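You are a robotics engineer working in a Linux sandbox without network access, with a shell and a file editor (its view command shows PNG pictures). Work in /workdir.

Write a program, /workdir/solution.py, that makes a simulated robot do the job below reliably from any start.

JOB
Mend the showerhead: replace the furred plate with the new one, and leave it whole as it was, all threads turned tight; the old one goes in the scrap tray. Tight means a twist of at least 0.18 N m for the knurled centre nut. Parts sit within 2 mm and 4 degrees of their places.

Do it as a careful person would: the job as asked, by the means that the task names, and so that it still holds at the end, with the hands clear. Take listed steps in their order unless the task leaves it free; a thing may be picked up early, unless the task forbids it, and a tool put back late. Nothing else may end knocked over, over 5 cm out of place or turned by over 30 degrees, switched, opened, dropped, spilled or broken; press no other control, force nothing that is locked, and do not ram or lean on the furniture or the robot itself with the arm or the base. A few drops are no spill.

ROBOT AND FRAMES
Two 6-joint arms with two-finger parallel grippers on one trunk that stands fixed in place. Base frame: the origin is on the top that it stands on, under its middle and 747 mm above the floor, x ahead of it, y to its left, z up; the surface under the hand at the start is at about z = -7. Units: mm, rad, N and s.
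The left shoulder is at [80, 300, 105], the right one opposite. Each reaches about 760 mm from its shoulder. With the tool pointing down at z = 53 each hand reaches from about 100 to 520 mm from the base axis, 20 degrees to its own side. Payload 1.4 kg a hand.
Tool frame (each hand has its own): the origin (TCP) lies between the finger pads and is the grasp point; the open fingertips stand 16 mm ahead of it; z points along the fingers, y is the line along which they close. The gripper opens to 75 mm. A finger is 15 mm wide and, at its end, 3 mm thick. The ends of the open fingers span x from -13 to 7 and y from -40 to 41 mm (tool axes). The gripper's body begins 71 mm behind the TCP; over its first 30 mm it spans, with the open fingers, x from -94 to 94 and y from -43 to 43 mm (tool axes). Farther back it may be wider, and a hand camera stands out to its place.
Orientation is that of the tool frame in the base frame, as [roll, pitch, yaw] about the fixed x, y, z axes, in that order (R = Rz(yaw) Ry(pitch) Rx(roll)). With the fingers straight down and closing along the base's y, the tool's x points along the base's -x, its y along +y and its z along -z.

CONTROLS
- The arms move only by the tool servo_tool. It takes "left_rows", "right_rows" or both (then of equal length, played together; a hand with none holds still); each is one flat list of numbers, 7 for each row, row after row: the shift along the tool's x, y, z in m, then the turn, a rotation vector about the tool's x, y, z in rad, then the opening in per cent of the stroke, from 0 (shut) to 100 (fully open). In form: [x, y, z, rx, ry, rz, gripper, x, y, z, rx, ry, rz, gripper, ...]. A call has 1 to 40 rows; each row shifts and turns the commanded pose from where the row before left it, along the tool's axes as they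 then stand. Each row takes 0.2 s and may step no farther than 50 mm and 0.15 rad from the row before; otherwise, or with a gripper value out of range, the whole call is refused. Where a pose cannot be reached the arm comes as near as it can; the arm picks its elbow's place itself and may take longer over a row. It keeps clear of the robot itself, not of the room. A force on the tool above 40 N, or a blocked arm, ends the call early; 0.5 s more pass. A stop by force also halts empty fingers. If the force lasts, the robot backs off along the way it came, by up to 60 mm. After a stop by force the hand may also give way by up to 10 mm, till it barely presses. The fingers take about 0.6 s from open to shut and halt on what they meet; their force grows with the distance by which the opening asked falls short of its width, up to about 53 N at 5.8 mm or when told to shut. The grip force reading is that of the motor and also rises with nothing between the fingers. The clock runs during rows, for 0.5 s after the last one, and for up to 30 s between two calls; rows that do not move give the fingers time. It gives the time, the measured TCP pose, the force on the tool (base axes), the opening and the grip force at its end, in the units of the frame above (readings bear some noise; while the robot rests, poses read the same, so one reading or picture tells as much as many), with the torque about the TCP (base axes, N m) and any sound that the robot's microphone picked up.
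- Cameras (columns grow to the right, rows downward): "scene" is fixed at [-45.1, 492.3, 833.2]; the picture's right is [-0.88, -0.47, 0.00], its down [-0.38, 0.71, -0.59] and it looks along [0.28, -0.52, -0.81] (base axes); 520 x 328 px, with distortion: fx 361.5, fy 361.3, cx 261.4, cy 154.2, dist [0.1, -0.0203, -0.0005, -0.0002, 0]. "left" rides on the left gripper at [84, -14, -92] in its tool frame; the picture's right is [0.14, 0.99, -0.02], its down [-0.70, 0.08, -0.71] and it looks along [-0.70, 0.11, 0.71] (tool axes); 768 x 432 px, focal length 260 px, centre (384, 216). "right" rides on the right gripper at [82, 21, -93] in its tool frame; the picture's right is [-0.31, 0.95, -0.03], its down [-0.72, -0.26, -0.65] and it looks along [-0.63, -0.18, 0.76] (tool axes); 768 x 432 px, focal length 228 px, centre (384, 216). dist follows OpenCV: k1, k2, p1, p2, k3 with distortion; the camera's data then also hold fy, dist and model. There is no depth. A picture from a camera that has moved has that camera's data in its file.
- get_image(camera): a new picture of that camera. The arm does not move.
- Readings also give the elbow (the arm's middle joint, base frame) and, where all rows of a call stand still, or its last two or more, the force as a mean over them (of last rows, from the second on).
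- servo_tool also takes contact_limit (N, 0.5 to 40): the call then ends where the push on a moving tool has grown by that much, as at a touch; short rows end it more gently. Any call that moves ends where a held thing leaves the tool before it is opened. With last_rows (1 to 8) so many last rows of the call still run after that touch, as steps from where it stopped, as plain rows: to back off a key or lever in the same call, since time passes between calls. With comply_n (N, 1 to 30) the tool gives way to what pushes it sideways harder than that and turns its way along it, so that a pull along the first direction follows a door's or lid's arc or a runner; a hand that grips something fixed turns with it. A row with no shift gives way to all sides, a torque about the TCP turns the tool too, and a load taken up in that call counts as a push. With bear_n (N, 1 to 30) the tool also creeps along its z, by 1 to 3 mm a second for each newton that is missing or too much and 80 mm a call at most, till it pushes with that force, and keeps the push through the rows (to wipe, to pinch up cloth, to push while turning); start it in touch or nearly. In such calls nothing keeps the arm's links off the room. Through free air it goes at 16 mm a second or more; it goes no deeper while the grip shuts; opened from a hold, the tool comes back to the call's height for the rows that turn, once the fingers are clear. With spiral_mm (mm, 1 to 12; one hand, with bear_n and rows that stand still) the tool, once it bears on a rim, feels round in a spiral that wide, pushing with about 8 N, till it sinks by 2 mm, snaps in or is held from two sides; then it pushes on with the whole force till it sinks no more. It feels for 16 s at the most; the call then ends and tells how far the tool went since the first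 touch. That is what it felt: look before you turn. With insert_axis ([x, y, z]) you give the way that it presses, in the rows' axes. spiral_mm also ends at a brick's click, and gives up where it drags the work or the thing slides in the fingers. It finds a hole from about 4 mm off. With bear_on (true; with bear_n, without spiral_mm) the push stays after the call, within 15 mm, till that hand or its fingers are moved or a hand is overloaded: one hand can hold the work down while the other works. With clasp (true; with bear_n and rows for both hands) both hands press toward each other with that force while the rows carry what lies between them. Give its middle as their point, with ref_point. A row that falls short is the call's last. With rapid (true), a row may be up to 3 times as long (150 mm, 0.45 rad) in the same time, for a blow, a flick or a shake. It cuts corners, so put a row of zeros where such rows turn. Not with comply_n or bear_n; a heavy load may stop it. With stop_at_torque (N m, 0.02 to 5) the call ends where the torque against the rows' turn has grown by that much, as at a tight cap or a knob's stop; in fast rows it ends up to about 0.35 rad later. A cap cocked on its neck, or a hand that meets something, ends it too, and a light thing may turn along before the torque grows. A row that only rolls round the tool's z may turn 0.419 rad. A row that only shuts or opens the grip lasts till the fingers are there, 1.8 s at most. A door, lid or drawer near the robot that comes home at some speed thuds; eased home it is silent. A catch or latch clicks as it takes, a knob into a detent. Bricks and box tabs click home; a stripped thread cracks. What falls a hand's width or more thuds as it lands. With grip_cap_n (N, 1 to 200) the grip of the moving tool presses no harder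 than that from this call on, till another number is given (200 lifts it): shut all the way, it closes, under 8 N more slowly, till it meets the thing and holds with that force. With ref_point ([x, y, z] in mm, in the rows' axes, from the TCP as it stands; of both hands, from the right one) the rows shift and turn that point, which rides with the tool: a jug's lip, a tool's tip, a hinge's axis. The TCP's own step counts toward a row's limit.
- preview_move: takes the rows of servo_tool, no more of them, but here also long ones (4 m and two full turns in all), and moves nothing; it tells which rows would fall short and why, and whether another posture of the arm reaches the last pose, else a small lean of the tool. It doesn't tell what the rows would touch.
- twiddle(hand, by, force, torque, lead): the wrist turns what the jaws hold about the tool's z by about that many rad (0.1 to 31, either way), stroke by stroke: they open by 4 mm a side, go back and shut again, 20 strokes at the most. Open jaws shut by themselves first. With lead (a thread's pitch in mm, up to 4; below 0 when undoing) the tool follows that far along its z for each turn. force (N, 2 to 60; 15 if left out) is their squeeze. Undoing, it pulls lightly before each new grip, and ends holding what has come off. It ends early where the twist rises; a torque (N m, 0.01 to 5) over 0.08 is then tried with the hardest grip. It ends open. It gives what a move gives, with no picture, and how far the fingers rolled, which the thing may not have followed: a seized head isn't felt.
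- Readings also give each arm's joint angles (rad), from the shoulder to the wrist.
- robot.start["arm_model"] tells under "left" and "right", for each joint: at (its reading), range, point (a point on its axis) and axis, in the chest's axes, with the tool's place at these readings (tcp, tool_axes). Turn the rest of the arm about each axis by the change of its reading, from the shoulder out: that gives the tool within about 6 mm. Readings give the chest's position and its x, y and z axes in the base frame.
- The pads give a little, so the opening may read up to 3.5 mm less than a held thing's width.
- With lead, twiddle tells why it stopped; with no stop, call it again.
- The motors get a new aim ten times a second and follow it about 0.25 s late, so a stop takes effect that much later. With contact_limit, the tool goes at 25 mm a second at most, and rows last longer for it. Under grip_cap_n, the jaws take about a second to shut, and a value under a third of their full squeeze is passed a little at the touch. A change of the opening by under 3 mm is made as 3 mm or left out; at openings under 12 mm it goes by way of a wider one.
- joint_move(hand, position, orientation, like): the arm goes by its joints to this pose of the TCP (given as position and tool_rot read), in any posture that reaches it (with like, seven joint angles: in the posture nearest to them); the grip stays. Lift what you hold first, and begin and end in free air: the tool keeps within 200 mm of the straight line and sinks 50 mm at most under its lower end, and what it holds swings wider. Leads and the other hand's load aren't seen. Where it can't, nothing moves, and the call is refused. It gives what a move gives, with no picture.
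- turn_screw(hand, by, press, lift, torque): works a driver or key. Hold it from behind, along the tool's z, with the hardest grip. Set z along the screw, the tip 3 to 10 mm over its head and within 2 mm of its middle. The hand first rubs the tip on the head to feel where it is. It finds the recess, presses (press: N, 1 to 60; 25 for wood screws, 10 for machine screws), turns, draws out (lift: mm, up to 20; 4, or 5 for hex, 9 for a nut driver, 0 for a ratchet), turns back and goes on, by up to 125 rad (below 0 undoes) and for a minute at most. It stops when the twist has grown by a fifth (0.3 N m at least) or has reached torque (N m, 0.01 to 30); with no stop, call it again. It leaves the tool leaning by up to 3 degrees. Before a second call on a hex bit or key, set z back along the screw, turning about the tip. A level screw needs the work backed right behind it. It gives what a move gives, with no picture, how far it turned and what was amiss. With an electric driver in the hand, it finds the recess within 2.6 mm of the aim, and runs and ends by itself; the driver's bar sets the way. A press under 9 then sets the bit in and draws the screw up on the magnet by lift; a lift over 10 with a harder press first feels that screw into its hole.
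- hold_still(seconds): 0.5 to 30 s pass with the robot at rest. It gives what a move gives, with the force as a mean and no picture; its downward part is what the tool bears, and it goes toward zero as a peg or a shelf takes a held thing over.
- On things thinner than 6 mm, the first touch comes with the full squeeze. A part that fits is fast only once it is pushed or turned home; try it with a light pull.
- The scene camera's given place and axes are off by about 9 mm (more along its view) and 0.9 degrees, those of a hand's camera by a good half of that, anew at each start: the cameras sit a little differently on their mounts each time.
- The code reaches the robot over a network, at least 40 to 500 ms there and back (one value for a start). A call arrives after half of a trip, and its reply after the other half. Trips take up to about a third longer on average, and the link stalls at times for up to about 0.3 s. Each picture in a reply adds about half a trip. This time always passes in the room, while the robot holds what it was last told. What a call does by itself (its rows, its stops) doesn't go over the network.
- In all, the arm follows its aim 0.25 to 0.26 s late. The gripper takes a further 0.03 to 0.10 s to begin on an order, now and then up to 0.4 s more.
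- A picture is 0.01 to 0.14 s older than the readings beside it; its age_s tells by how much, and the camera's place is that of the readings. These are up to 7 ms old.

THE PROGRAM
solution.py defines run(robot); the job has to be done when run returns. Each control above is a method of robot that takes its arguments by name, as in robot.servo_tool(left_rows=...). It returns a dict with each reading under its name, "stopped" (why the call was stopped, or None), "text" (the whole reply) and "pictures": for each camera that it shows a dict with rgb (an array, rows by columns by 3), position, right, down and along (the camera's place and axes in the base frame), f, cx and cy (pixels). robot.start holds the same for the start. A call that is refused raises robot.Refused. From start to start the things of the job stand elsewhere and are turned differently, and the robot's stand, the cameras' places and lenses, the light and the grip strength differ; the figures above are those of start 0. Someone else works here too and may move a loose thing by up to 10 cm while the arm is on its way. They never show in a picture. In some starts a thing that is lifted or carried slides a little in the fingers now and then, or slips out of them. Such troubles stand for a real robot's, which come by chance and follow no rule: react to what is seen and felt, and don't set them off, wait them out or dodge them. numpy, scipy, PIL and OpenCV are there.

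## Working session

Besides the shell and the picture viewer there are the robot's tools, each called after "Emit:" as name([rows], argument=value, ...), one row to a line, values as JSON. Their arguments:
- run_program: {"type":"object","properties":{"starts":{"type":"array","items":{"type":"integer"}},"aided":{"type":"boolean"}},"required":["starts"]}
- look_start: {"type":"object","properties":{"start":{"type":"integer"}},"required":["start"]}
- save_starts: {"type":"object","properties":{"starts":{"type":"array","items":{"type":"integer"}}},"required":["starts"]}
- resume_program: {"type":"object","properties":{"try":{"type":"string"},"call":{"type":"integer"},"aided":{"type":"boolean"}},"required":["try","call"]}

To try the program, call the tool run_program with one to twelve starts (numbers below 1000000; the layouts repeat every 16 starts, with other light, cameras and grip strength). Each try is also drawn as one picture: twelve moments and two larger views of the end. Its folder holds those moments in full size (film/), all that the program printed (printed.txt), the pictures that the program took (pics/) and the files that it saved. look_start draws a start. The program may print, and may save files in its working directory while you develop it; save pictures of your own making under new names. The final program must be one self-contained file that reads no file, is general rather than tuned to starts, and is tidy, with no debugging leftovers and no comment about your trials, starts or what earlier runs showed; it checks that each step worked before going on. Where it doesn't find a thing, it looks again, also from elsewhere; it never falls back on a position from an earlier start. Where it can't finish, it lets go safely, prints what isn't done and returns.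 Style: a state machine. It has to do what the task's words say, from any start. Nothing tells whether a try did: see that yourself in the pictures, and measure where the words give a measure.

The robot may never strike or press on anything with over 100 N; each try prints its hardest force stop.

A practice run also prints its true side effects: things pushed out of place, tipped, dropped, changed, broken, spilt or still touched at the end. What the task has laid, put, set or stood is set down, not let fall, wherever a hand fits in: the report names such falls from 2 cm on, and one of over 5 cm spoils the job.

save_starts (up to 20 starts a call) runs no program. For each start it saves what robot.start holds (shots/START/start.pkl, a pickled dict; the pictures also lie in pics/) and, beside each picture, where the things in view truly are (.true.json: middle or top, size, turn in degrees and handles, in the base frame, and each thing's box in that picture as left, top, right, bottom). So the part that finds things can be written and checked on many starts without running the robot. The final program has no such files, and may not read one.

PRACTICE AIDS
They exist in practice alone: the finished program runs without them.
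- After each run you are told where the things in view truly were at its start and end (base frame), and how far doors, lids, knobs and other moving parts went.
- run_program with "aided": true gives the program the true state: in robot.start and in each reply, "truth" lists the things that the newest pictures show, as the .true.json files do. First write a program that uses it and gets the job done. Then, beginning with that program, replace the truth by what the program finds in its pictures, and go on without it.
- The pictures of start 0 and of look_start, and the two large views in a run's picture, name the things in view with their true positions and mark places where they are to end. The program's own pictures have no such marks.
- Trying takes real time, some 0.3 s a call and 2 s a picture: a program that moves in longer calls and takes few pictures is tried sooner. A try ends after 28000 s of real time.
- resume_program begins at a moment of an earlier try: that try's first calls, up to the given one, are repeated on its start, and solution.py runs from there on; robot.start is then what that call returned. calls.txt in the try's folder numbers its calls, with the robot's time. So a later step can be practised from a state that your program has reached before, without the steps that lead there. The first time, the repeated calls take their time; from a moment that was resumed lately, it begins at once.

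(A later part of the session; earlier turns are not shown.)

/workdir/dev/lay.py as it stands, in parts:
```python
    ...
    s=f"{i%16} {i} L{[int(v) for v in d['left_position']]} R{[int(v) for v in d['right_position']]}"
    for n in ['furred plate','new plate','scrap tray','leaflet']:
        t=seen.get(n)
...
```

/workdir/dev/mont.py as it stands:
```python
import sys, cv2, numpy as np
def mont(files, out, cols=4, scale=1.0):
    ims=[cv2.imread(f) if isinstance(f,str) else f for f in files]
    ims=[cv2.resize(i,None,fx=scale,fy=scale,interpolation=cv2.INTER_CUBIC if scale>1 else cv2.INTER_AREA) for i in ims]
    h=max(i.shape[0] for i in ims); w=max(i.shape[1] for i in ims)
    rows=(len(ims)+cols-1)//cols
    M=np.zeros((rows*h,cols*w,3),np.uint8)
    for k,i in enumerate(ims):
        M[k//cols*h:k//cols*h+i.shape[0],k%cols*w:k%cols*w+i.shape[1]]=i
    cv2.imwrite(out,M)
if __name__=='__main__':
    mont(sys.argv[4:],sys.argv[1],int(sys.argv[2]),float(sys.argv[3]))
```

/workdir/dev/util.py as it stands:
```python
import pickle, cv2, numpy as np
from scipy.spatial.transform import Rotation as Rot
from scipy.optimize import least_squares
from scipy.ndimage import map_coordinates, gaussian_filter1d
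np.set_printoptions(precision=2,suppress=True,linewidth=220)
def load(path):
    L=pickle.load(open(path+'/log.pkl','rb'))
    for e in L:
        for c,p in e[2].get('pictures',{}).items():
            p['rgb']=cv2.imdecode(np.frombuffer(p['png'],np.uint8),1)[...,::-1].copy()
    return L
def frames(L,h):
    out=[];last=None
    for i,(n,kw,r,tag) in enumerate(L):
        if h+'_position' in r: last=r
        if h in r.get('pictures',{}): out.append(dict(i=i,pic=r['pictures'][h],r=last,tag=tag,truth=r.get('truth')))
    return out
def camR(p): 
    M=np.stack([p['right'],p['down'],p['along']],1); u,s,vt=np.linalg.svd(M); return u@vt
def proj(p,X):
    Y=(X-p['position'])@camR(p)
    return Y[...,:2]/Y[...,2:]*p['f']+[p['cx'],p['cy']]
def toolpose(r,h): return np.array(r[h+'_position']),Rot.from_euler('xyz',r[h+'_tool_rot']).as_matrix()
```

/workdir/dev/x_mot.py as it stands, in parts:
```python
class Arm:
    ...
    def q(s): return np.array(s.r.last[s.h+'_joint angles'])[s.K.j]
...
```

```bash
cd /workdir
cat > dev/a3.py <<'E'
from util import *
from mont import mont
ims=[]
for s in (2,6,9,12):
    L=load(f'runs/011_start{s}')
    X,Y=np.meshgrid(np.arange(600,-50,-2.5),np.arange(600,-600,-2.5),indexing='ij')
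    P=np.stack([X,Y,0*X-5],-1)
    F=[f for h in('left','right') for f in frames(L,h) if f['tag'] in('survey',)]
    for f in [F[0],F[1],F[2],F[6]]:
        p=f['pic']; u=proj(p,P).astype(np.float32); u[((P-p['position'])@p['along'])<10]=-9
        ims.append(cv2.remap(p['rgb'][...,::-1].copy(),u[...,0],u[...,1],cv2.INTER_LINEAR))
mont(ims,'dev/m1.png',4,1)
E
python3 dev/a3.py
```

```text
(no output)
```

View /workdir/dev/m1.png

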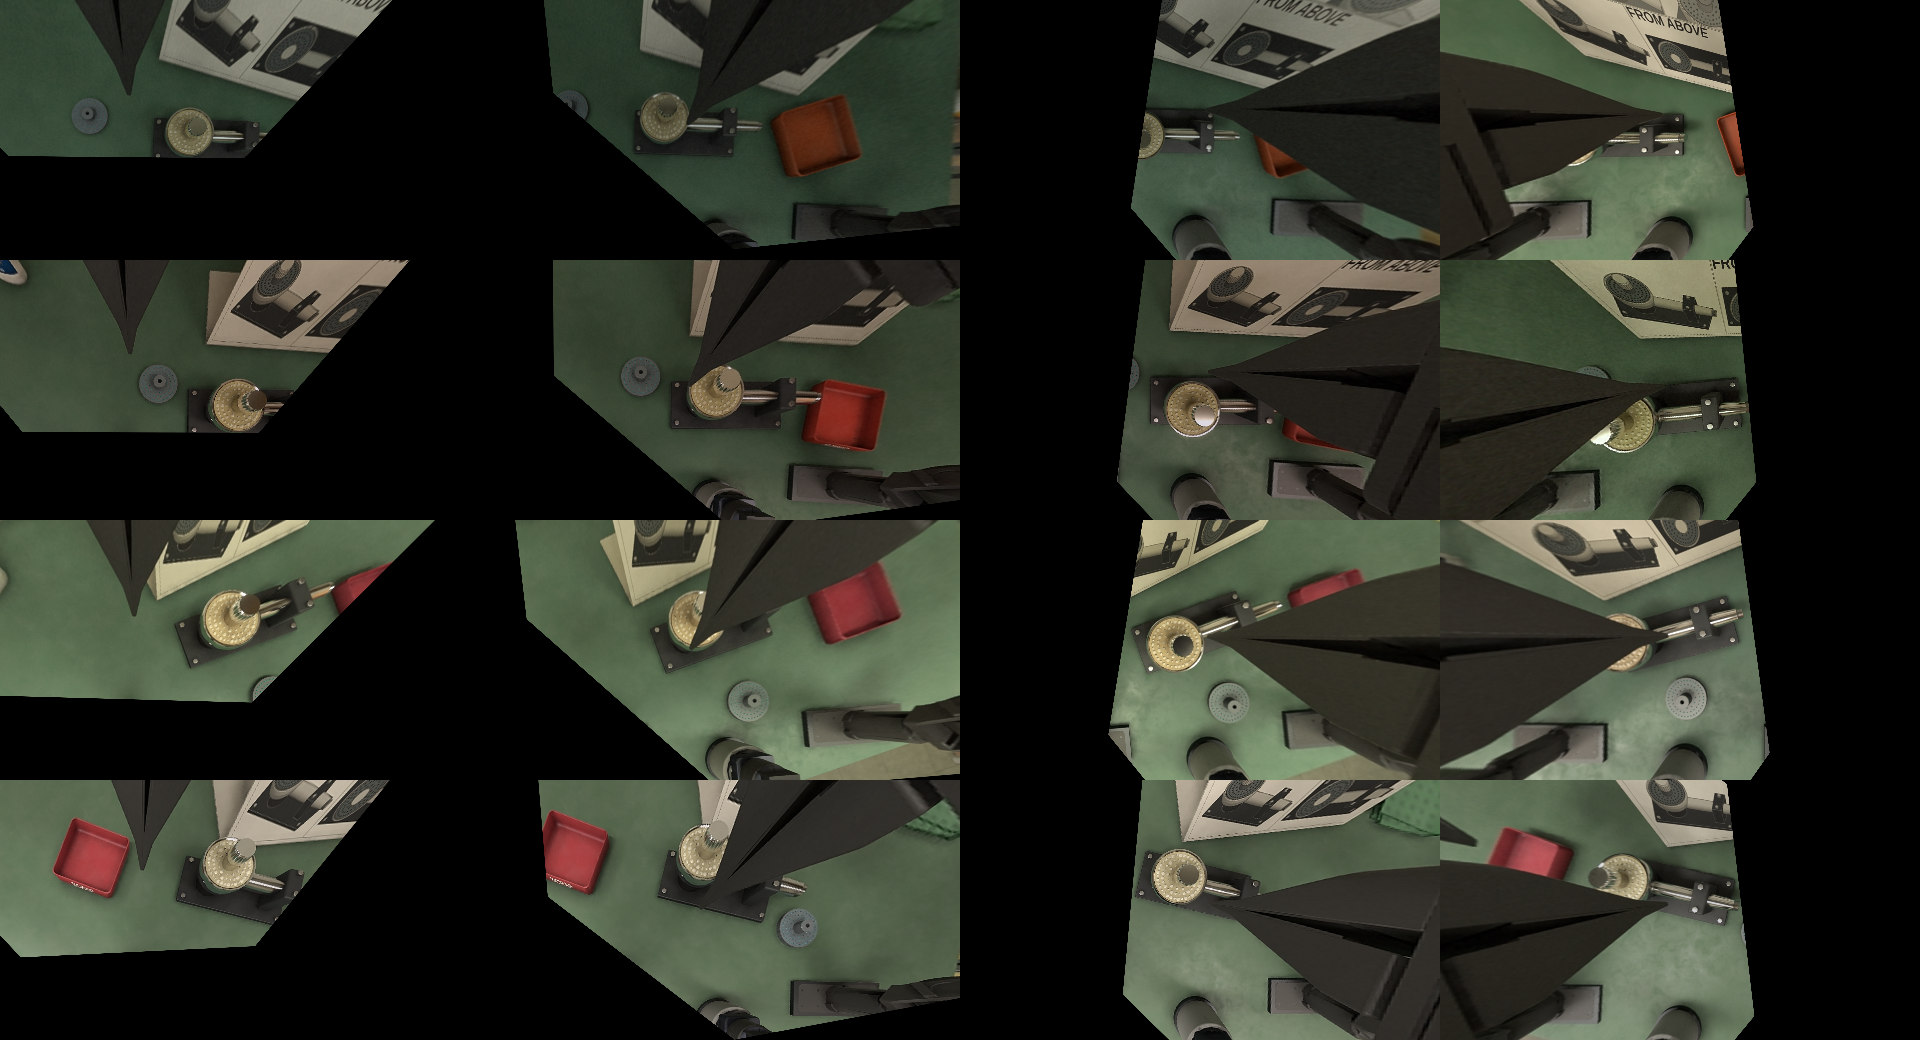

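```bash
cd /workdir; cat >> dev/util.py <<'E'
def truth(L,name,i=None):
    t0=None
    for k,e in enumerate(L):
        for t in e[2].get('truth') or []:
            if t['name']==name and 'centre' in t: t0=t
        if i is not None and k>=i and t0: break
    return t0
E
cat > dev/a3.py <<'E'
from util import *
from mont import mont
ims=[]
for s in (2,3,6,9,12):
    L=load(f'runs/011_start{s}')
    for tag,name,k in(('head','furred plate',1),('new plate','new plate',0),('new plate','new plate',1)):
        f=[f for h in('left','right') for f in frames(L,h) if f['tag']==tag][k]
        t=truth(L,name,f['i']); c=t['centre']
        X,Y=np.meshgrid(np.arange(75,-75,-.5)+c[0],np.arange(75,-75,-.5)+c[1],indexing='ij')
        P=np.stack([X,Y,0*X+c[2]-5],-1)
        p=f['pic']; u=proj(p,P).astype(np.float32)
        im=cv2.remap(p['rgb'][...,::-1].copy(),u[...,0],u[...,1],cv2.INTER_CUBIC)
        g=np.log((im[...,0]+8.)/(im[...,2]+8.)); g-=np.median(g[110:190,110:190])
        ims+=[im,np.repeat(np.clip(90+g*300,0,255).astype(np.uint8)[...,None],3,2)]
mont(ims,'dev/m1.png',6,1)
E
python3 dev/a3.py
```

```text
(no output)
```

View /workdir/dev/m1.png

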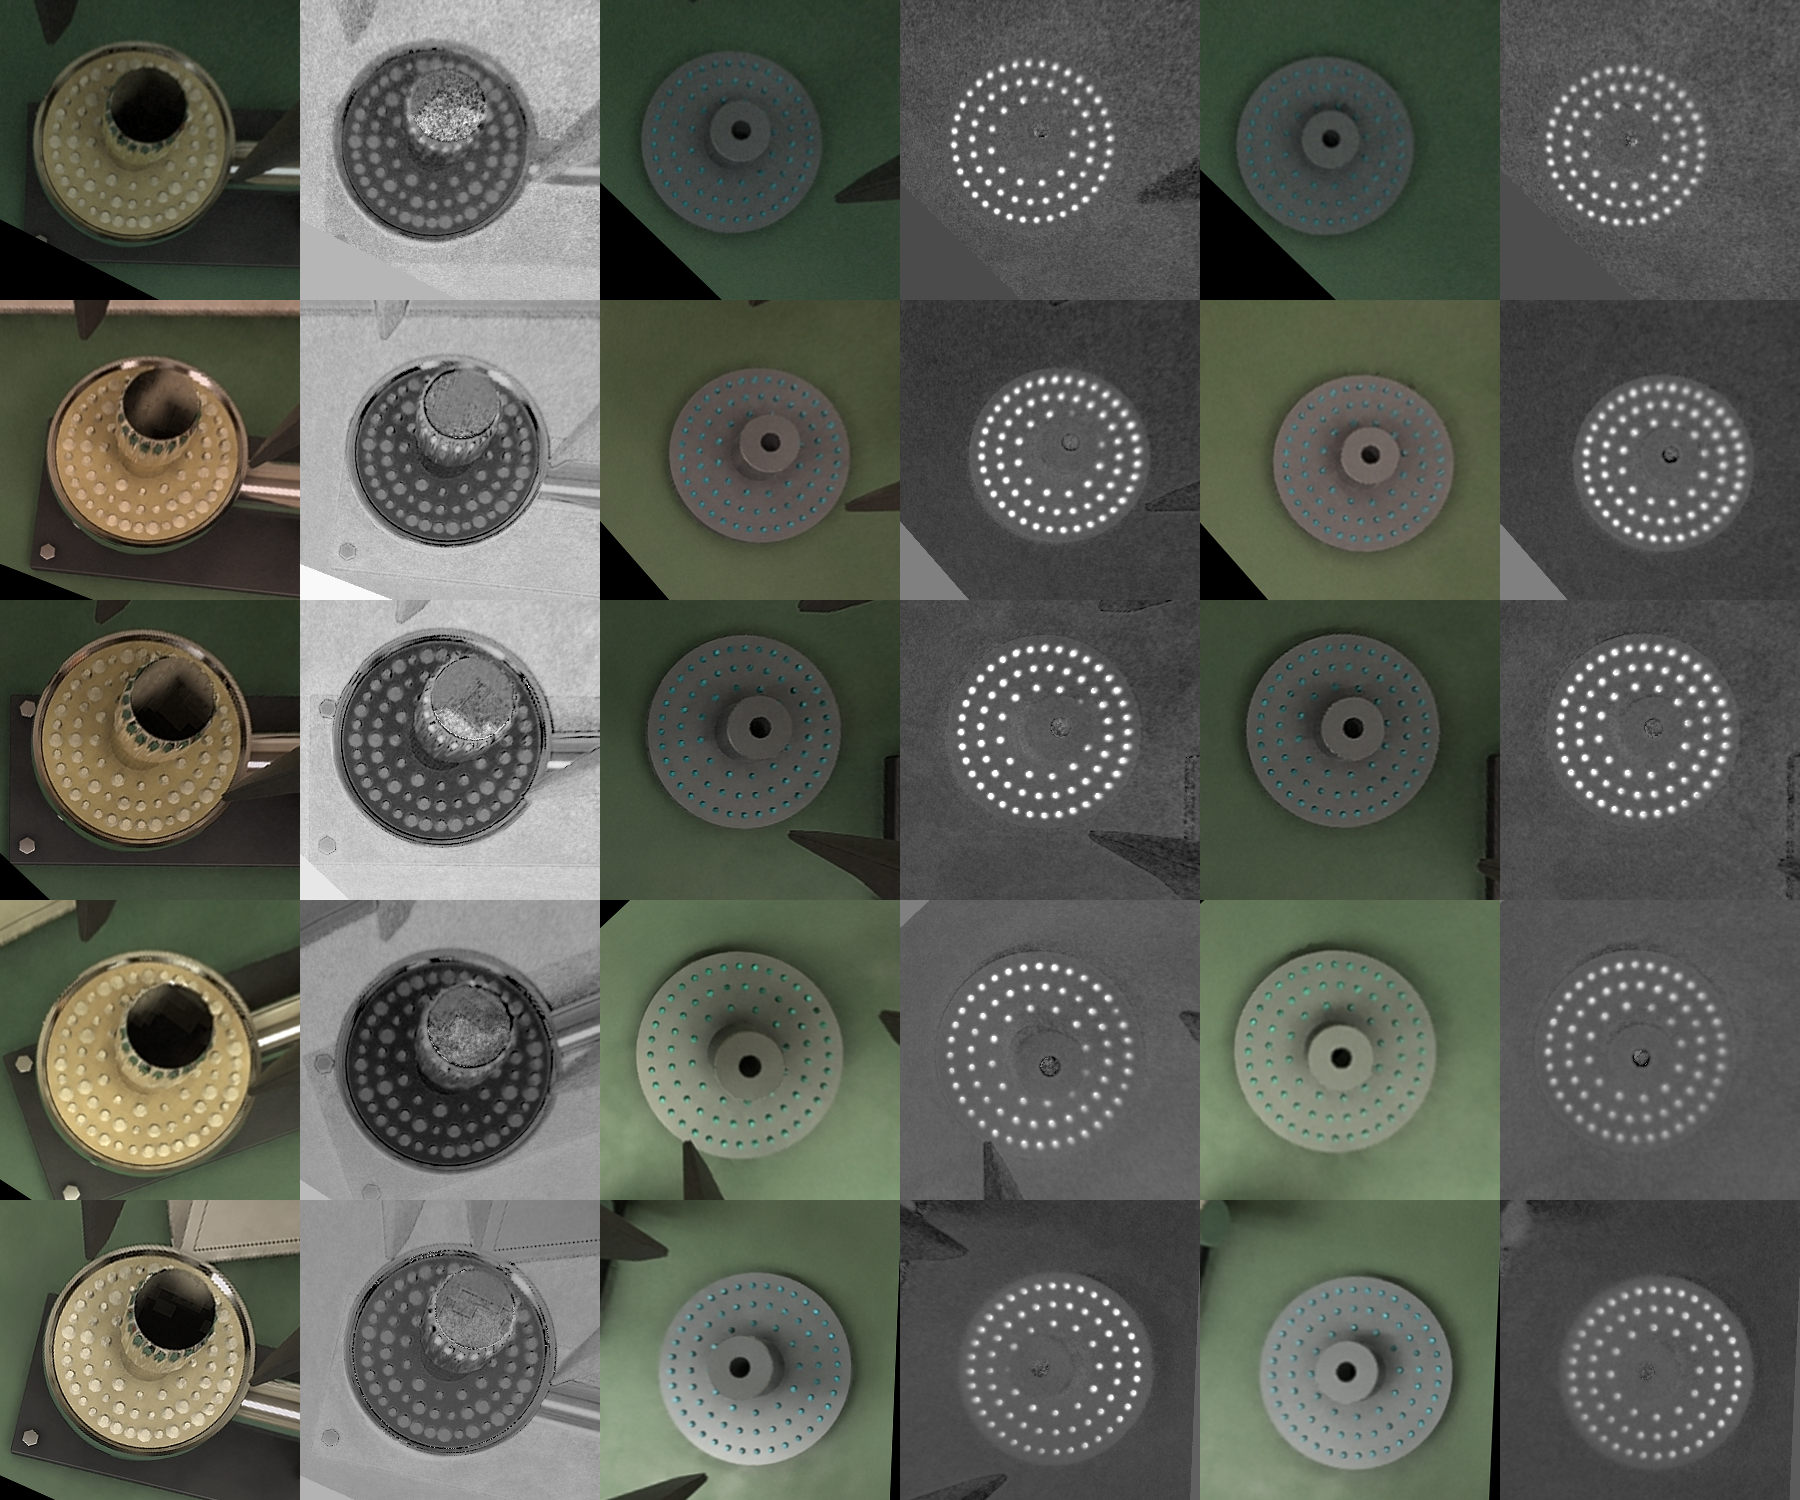

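```bash
cd /workdir; cat > dev/a4.py <<'E'
from util import *
for s in (1,2,3,4,6,7,9,10,12,13):
    L=load(f'runs/011_start{s}')
    F=[f for h in('left','right') for f in frames(L,h) if f['tag']=='new plate']
    if not F: continue
    f=F[0]
    t=truth(L,'new plate',f['i']); c=np.array(t['centre']); p=f['pic']; im=p['rgb'].astype(np.float32)
    g=np.log((im[...,2]+8)/(im[...,0]+8)); d=cv2.GaussianBlur(g,(0,0),1.2)-cv2.GaussianBlur(g,(0,0),3)
    m=(d==cv2.dilate(d,np.ones((5,5))))&(d>0.35*d[20:190,300:470].max())
    U=[]
    for y,x in np.argwhere(m):
        if np.linalg.norm([x,y]-proj(p,c))<85 and y>3:
            w=np.maximum(d[y-3:y+4,x-3:x+4],0)**2; yy,xx=np.mgrid[-3:4,-3:4]; U.append([x+.5+(w*xx).sum()/w.sum(),y+.5+(w*yy).sum()/w.sum()])
    U=np.array(U); D=np.c_[(U-[p['cx'],p['cy']])/p['f'],np.ones(len(U))]@camR(p).T; R=t['size'][0]/2
    def pl(x):
        Rm=Rot.from_rotvec([x[3],x[4],0]).as_matrix(); o=(p['position']-x[:3])@Rm; e=D@Rm
        return (o-e*(o[2]/e[:,2:]))[:,:2]
    x=np.r_[c-[0,0,5],0,0,.48,.67]; q=pl(x); x[:2]+=(q.max(0)+q.min(0))/2
    def res(x):
        r=np.linalg.norm(pl(x),axis=1)[:,None]-R*np.r_[x[5:7],.86]; return r[np.arange(len(r)),abs(r).argmin(1)]
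    o=least_squares(res,x,loss='cauchy',f_scale=.5,x_scale='jac'); q=pl(o.x); r=np.linalg.norm(q,axis=1)/R; a=np.arctan2(q[:,1],q[:,0])
    out=[]
    for rr in np.r_[o.x[5:7],.86]:
        k=abs(r-rr)<.03; z=[np.exp(1j*n*a[k]).mean() for n in range(8,36)]; n=8+np.argmax(np.abs(z)-np.arange(28)*.003)
        out.append((int(k.sum()),int(n),round(float((np.degrees(np.angle(z[n-8])/n)-t['yaw']+180/n)%(360/n)-180/n),1)))
    print(s,t['size'][0],o.x[:3]-c,np.degrees(o.x[3:5]),(o.x[5:]*100),'%.3f'%np.median(abs(o.fun)),out)
E
python3 dev/a4.py
```

```text
1 91.0 [  5.28 -13.76  -5.  ] [-0. -0.] [48.   71.49] 1.408 [(10, 12, -1.9), (21, 24, -1.8), (1, 8, -16.3)]
2 85.0 [ 0.52 12.07  5.75] [1.27 0.07] [46.3  66.14] 0.025 [(10, 12, -2.1), (24, 24, -2.1), (27, 35, -1.9)]
3 89.0 [-1.57 -3.81 -3.88] [-1.74  3.09] [46.28 66.11] 0.027 [(9, 12, -0.2), (24, 24, -0.2), (36, 8, -12.2)]
4 93.0 [ 3.84 -5.95 -1.16] [-7.01 -5.63] [61.43 75.21] 2.267 [(5, 21, 5.2), (7, 23, 2.0), (6, 33, 4.3)]
6 96.0 [ 9.34  3.66 -3.39] [-0.25 -0.52] [46.3 66.1] 0.027 [(10, 12, -2.9), (24, 24, -2.9), (32, 35, 3.9)]
7 94.0 [-3.79  8.86 -1.1 ] [-1.1   0.26] [46.3  66.11] 0.035 [(10, 12, 2.5), (24, 24, 2.6), (27, 35, -4.3)]
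9 97.0 [-2.62  4.98 -5.  ] [-0.  0.] [48.   70.59] 1.909 [(10, 12, 5.0), (24, 24, 5.0), (0, 8, nan)]
10 90.0 [-0.79 18.22 -1.35] [0.89 0.95] [46.23 66.08] 0.042 [(10, 12, 4.3), (22, 24, 4.3), (24, 35, 5.0)]
12 96.0 [-8.99 -2.37 -3.85] [0.44 2.15] [46.41 66.15] 0.038 [(11, 12, -0.6), (24, 24, -0.5), (28, 35, -4.4)]
13 88.0 [ -0.4  -17.57  -7.74] [-2.68 -1.55] [46.19 66.05] 0.029 [(10, 12, -3.5), (24, 24, -3.5), (36, 8, -1.8)]/workdir/dev/a4.py:24: RuntimeWarning: Mean of empty slice.
  k=abs(r-rr)<.03; z=[np.exp(1j*n*a[k]).mean() for n in range(8,36)]; n=8+np.argmax(np.abs(z)-np.arange(28)*.003)
numpy/_core/_methods.py:144: RuntimeWarning: invalid value encountered in scalar divide
  ret = ret.dtype.type(ret / rcount)
```

```bash
cd /workdir
cat > dev/a3.py <<'E'
from util import *
from mont import mont
ims=[]
for s in (2,3,9):
    L=load(f'runs/011_start{s}')
    for h in('left','right'):
      for tag,sd in(('open',-1),('open',1),('shut',0)):
        f=[f for f in frames(L,h) if f['tag']==tag][0]
        p=f['pic']; tp,tR=toolpose(f['r'],h); w=f['r'][h+'_gripper_width']
        u=proj(p,tp+tR@[0,sd*w/2,16]); x,y=u.astype(int)
        im=cv2.resize(p['rgb'][y-30:y+45,x-37:x+38,::-1],None,fx=4,fy=4,interpolation=cv2.INTER_CUBIC)
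        im=np.clip(im*1.8,0,255).astype(np.uint8); cv2.circle(im,(150,122),2,(0,0,255),-1)
        ims.append(im)
mont(ims,'dev/m1.png',6,1)
E
python3 dev/a3.py
```

```text
(no output)
```

View /workdir/dev/m1.png

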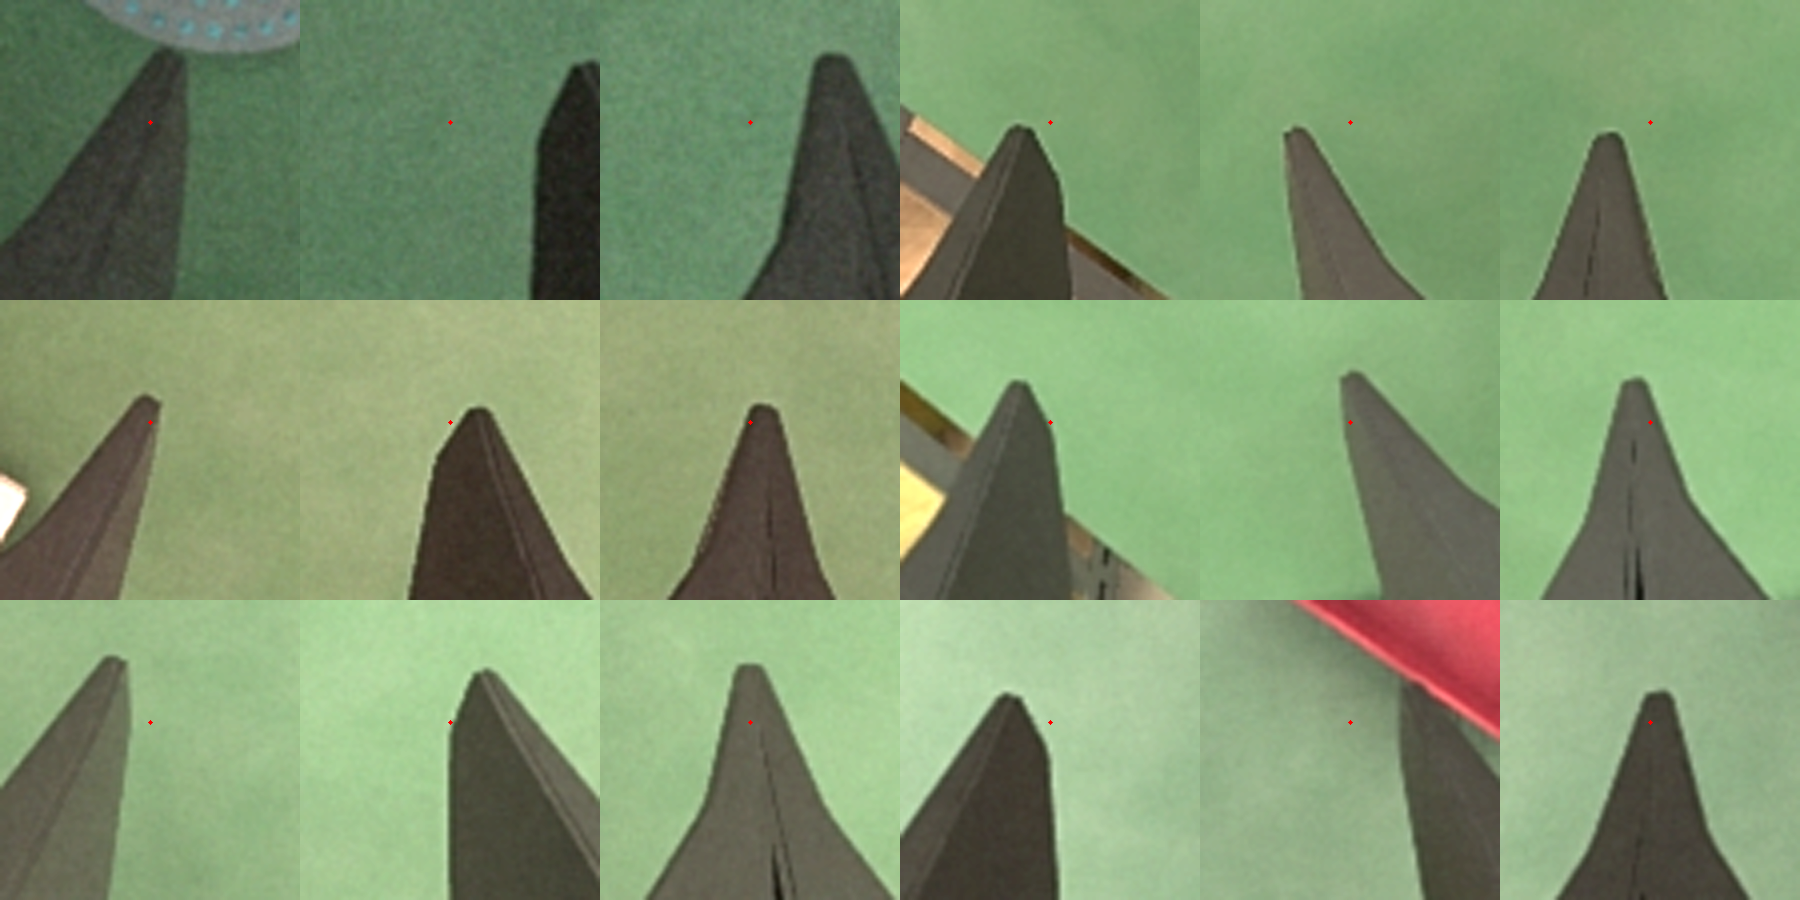

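```bash
cd /workdir; mkdir -p dev/parts; cat > dev/parts/10_head.py <<'E'
"""Replace the furred plate of a showerhead with the new one.

The arms' readings are some millimetres and degrees off, so every grasp and
every fit is aimed with the hand's own camera from close by.  A pose found
that way is "apparent": it is valid for that arm in about that posture.
Lengths are in mm, angles in rad, forces in N and torques in N m.
"""
from dataclasses import dataclass

import cv2
import numpy as np
from scipy import fft
from scipy.optimize import least_squares
from scipy.spatial.transform import Rotation

UP = np.array([0.0, 0.0, 1.0])

# The parts at scale 1; heights count from a plate's nozzle face.
PLATE_RADIUS = 45.0
NOZZLE_RINGS = ((21.0, 12), (30.0, 24), (39.0, 36))   # radius, count

# The hand, in its tool frame.
STROKE = 75.0
TIP_CORNER = np.array([6.0, 1.2, 16.0])   # of a shut finger, as the camera sees it


def turn(rotvec):
    return Rotation.from_rotvec(rotvec).as_matrix()


def rotvec_of(matrix):
    return Rotation.from_matrix(matrix).as_rotvec()


def norm(vector):
    return float(np.linalg.norm(vector))


def swing(a, b):
    """The shortest rotation that takes unit vector a to unit vector b."""
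    axis = np.cross(a, b)
    return turn(axis / max(norm(axis), 1e-9) * np.arctan2(norm(axis), a @ b))


def angle_between(a, b):
    return float(np.arctan2(norm(np.cross(a, b)), a @ b))


def blur(image, sigma):
    return cv2.GaussianBlur(image.astype(np.float32), (0, 0), sigma)


E
cat > dev/parts/20_view.py <<'E'
# --------------------------------------------------------------------- vision

class View:
    """A hand camera's picture, as log colours, with the pose it was taken from."""

    def __init__(self, picture, tcp, tool, width, mount_shift):
        self.log = np.log(picture["rgb"].astype(np.float32) + 8.0)
        self.tcp, self.tool, self.width = tcp, tool, width
        self.origin = np.asarray(picture["position"]) + tool @ mount_shift
        axes = np.column_stack([picture[k] for k in ("right", "down", "along")])
        self.axes = Rotation.from_matrix(axes).as_matrix()
        self.focal = picture["f"]
        self.middle = np.array([picture["cx"], picture["cy"]]) - 0.5

    def project(self, points):
        local = (points - self.origin) @ self.axes
        return local[..., :2] / np.maximum(local[..., 2:], 1.0) * self.focal + self.middle

    def sample(self, points):
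        """Log colours at a 2-D array of points in space."""
        pixels = np.clip(self.project(points), -9, 9999).astype(np.float32)
        return cv2.remap(self.log, pixels, None, cv2.INTER_LINEAR,
                         borderMode=cv2.BORDER_REPLICATE)

    def shows(self, points):
        pixels = self.project(points)
        return ((pixels > 1) & (pixels < np.array(self.log.shape[1::-1]) - 2)).all(-1)


def plane_grid(centre, half, step, axes=np.eye(3)):
    """Points of a square on the plane spanned by the first two axes."""
    ticks = np.arange(-round(half / step), round(half / step) + 1) * step
    return centre + ticks[:, None, None] * axes[:, 0] + ticks[None, :, None] * axes[:, 1]


def wedge_tip(contrast, mask):
    """Row and column of the top of a wedge, to a fraction of a pixel."""
    rows, cols = np.nonzero(mask)
    top = rows.min()
    level = 0.5 * np.median(contrast[top + 8:top + 24][mask[top + 8:top + 24]])
    near = cv2.dilate(mask.astype(np.uint8), np.ones((7, 7))) > 0
    solid = near & (contrast > level)
    top = np.argmax(solid.sum(1) >= 4)
    return np.array([top - 0.5, np.nonzero(solid[top:top + 4])[1].mean()])


def find_mount_shift(opened, shut):
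    """How far the camera sits from its given place, in the tool frame.

    The two views differ only in the opening.  Returns None unless all three
    fingertips (two open, one shut) stand out and agree with each other.
    """
    step, half = 0.25, 70.0
    camera = (opened.origin - opened.tcp) @ opened.tool
    corner = TIP_CORNER * [1, 0, 1]
    ray = (corner - camera) * [1, 0, 1]
    axes = np.column_stack([np.cross(ray, [0, 1, 0]) / norm(ray), [0, 1, 0]])
    grid = plane_grid(corner, half, step, axes)[180:400]
    green = [blur(v.sample(v.tcp + grid @ v.tool.T) @ [-1, 2, 0], 1.5) for v in (opened, shut)]
    change = green[1] - green[0]
    change -= np.median(change)
    tips = []
    for contrast, wanted in ((change, 2), (-change, 1)):
        mask = cv2.morphologyEx((contrast > 0.2).astype(np.uint8), cv2.MORPH_OPEN, np.ones((5, 5)))
        count, labels, stats, _ = cv2.connectedComponentsWithStats(mask)
        wedges = [k for k in 1 + np.argsort(-stats[1:, 4])[:wanted]
                  if stats[k, 1] > 0 and stats[k, 3] > 30 and stats[k, 4] > 600]
        if len(wedges) < wanted:
            return None
        tips += [grid[0, 0] + axes @ wedge_tip(contrast, labels == k) * step for k in wedges]
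    one, other, both = tips
    ratio = (opened.width + 2 * TIP_CORNER[1]) / norm(one - other)
    level = abs((one - other) @ axes[:, 0]) < 2.5
    if not (level and 0.7 < ratio < 1.35 and norm((one + other) / 2 - both) < 1.0):
        return None
    return corner - ((one + other + 2 * both) / 4 - camera) * ratio - camera


E
cat > dev/parts/22_plate.py <<'E'
@dataclass
class Seen:
    """A round part: the middle and normal of a plate's nozzle face or the nut's top."""
    name: str
    centre: np.ndarray
    normal: np.ndarray
    quality: float = 1.0


NOZZLES = np.array([[radius * np.cos(a), radius * np.sin(a), 0.0]
                    for radius, count in NOZZLE_RINGS
                    for a in np.arange(count) * 2 * np.pi / count])


def nozzle_response(colours, step):
    """Nozzles are bluer than the face around them, on the old plate and the new."""
    blue = colours[..., 2] - colours[..., 0]
    size = int(4.5 / step) * 2 + 1
    disc = cv2.getStructuringElement(cv2.MORPH_ELLIPSE, (size, size))
    dots = cv2.morphologyEx(blur(blue, 0.7 / step), cv2.MORPH_TOPHAT, disc)
    return blur(dots, 1.2 / step) - blur(dots, 2.4 / step)


def ring_candidates(view, centre, axes, half, scales):
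    """Places on a plane that show rings of dots: (score, centre, scale, phase)."""
    grid = plane_grid(centre, half + 50, 1.0, axes)
    dots = nozzle_response(view.sample(grid), 1.0) * view.shows(grid)
    dots /= np.sqrt(blur(dots ** 2, 4.0)) + 0.003
    size = fft.next_fast_len(len(grid))
    spectrum = fft.fft2(dots, (size, size))
    ticks = np.fft.fftfreq(size, 1 / size).astype(np.float32)
    radii = np.hypot(ticks[:, None], ticks[None, :])
    angles = np.arctan2(ticks[None, :], ticks[:, None])
    found = []
    for scale in scales:
        waves = []
        for radius, count in NOZZLE_RINGS[1:]:
            near = abs(radii - radius * scale) < 3
            ring = np.exp(-0.5 * (radii[near] - radius * scale) ** 2)
            kernel = np.zeros((size, size), np.complex64)
            kernel[near] = ring / ring.sum() * np.exp(1j * count * angles[near])
            waves.append(fft.ifft2(spectrum * fft.fft2(kernel))[50:len(grid) - 50, 50:len(grid) - 50])
        score = np.sqrt(abs(waves[0]) * abs(waves[1]))
        for i, j in np.argwhere((score > 0.2) & (score == cv2.dilate(score, np.ones((15, 15))))):
            phases = (np.angle(waves[1][i, j]) + 2 * np.pi * np.arange(3)) / 36
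            phase = max(phases, key=lambda a: np.cos(24 * a - np.angle(waves[0][i, j])))
            found.append((score[i, j], grid[i + 50, j + 50], scale, phase))
    return sorted(found, key=lambda candidate: -candidate[0])


def fit_plate(view, centre, axes, scale):
    """Refine a plate's pose on its nozzles.  None if too few of them agree."""
    step, half = 0.4, 50.0
    ticks = np.arange(-6, 7)
    cells = np.round((NOZZLES[:, :2] + half) / step).astype(int)
    for tolerance in (1.0, 0.5, 0.25, 0.2):
        grid = plane_grid(centre, half, step, axes * scale)
        dots = nozzle_response(view.sample(grid), step)
        model, spots = [], []
        for nozzle, (i, j) in zip(NOZZLES, cells):
            window = dots[i - 6:i + 7, j - 6:j + 7]
            a, b = np.unravel_index(window.argmax(), window.shape)
            if 0 < a < 12 and 0 < b < 12 and window[a, b] > 0.005 and view.shows(grid[i, j]):
                weight = np.maximum(window - 0.6 * window[a, b], 0)
                shift = np.array([weight.sum(1) @ ticks, weight.sum(0) @ ticks]) / weight.sum()
                model.append(nozzle * scale)
                spots.append(grid[i, j] + axes[:, :2] @ shift * step * scale)
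        if len(model) < 28:
            return None
        model, rays = np.array(model), np.array(spots) - view.origin

        def misses(x):
            frame = turn(x[3:] / 50) @ axes
            eye, along = (view.origin - centre - x[:3]) @ frame, rays @ frame
            return (eye - along * eye[2] / along[:, 2:] - model)[:, :2].ravel()

        fit = least_squares(misses, np.zeros(6), loss="cauchy", f_scale=tolerance, max_nfev=30)
        centre, axes = centre + fit.x[:3], turn(fit.x[3:] / 50) @ axes
    good = np.hypot(*fit.fun.reshape(-1, 2).T) < 0.55
    if good.sum() < 32:
        return None
    on = view.sample((centre + model[good] @ axes.T)[None])[0]
    beside = model[good] * (1 - 4.5 * scale / np.linalg.norm(model[good], axis=1))[:, None]
    red, green, blue = np.median(on - view.sample((centre + beside @ axes.T)[None])[0], axis=0)
    if red < -0.03 and green - red > 0.07 and green > 0.5 * red:
        name = "new plate"
    elif red > 0 and blue > 0.06:
        name = "old plate"
    else:
        return None
    seen = Seen(name, centre, axes[:, 2], good.sum() / len(NOZZLES))
    seen.dbg = (red, green, blue, np.median(np.hypot(*fit.fun.reshape(-1, 2).T)[good]))  #DBG
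    return seen


def find_plates(view, centre, half, scale, spread=0.11, normal=UP):
    """Plates whose faces lie about in the given plane, within half of centre."""
    axes = swing(UP, normal)
    steps = round(spread / 0.035)
    scales = scale * np.exp(0.035 * np.arange(-steps, steps + 1))
    plates, failures = [], 0
    for _, spot, size, phase in ring_candidates(view, centre, axes, half, scales):
        spot = view.origin + (spot - view.origin) * scale / size
        if any(angle_between(spot - view.origin, p.centre - view.origin) < 0.08 for p in plates):
            continue
        plate = fit_plate(view, spot, axes @ turn(UP * phase), scale)
        if plate:
            plate.score = _  #DBG
            plates.append(plate)
        else:
            failures += 1
            if failures == 10:
                break
    return plates


E
cat >> dev/util.py <<'E'
def lib():
    import glob,types,sys
    m=types.ModuleType('sol'); sys.modules['sol']=m
    exec(compile(''.join(open(f).read() for f in sorted(glob.glob('/workdir/dev/parts/*.py'))),'sol','exec'),m.__dict__); return m
def view(S,f,h,shift=np.zeros(3)):
    return S.View(f['pic'],*toolpose(f['r'],h),f['r'][h+'_gripper_width'],shift)
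E
cat > dev/a5.py <<'E'
from util import *
S=lib(); A=[]
for s in (1,2,3,4,6,7,9,10,12,13):
    L=load(f'runs/011_start{s}'); o=[]
    for h in('left','right'):
        F={f['tag']:f for f in frames(L,h)}
        sh=S.find_mount_shift(view(S,F['open'],h),view(S,F['shut'],h)); o.append(sh)
        if sh is not None: A.append(sh)
    print(s,*o)
print(np.mean(A,0),np.std(A,0))
E
python3 dev/a5.py
```

```text
1 [3.43 4.01 6.63] [-7.32  4.39  8.2 ]
2 [-10.8   -5.57  10.57] [10.42  6.68 -5.37]
3 [ 1.44 -0.95  1.32] None
4 [-2.52  7.02 13.78] None
6 [-7.36 -4.81  1.59] [ 0.29 -3.77 10.13]
7 [-11.21  -1.05   4.96] [-3.63  2.17  7.07]
9 [-7.54  2.12  5.98] [-7.86 -4.23 13.03]
10 [-3.62  5.71  1.93] None
12 None [ 2.73 -6.44  3.07]
13 [ 5.5  -0.59 -4.26] None
[-2.54  0.31  5.24] [6.14 4.47 5.46]
```

```bash
cd /workdir; ls; ls dev dev/parts runs | head -100; nproc; free -g
```

```text
dev
pics
runs
shots
solution.py
start0
dev:
a1.py
a2.py
a3.py
a4.py
a5.py
kin.py
lay.py
m1.png
m2.png
mont.py
parts
util.py
x1.py
x_base.py
x_mot.py

dev/parts:
10_head.py
20_view.py
22_plate.py

runs:
002_start9
004_start0
005_start0
006_start0
007_start0
008_start0
009_start0
010_start0
011_start1
011_start10
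011_start12
011_start13
011_start2
011_start3
011_start4
011_start6
011_start7
011_start9
2
               total        used        free      shared  buff/cache   available
Mem:               3           0           3           0           0           3
Swap:              0           0           0
```

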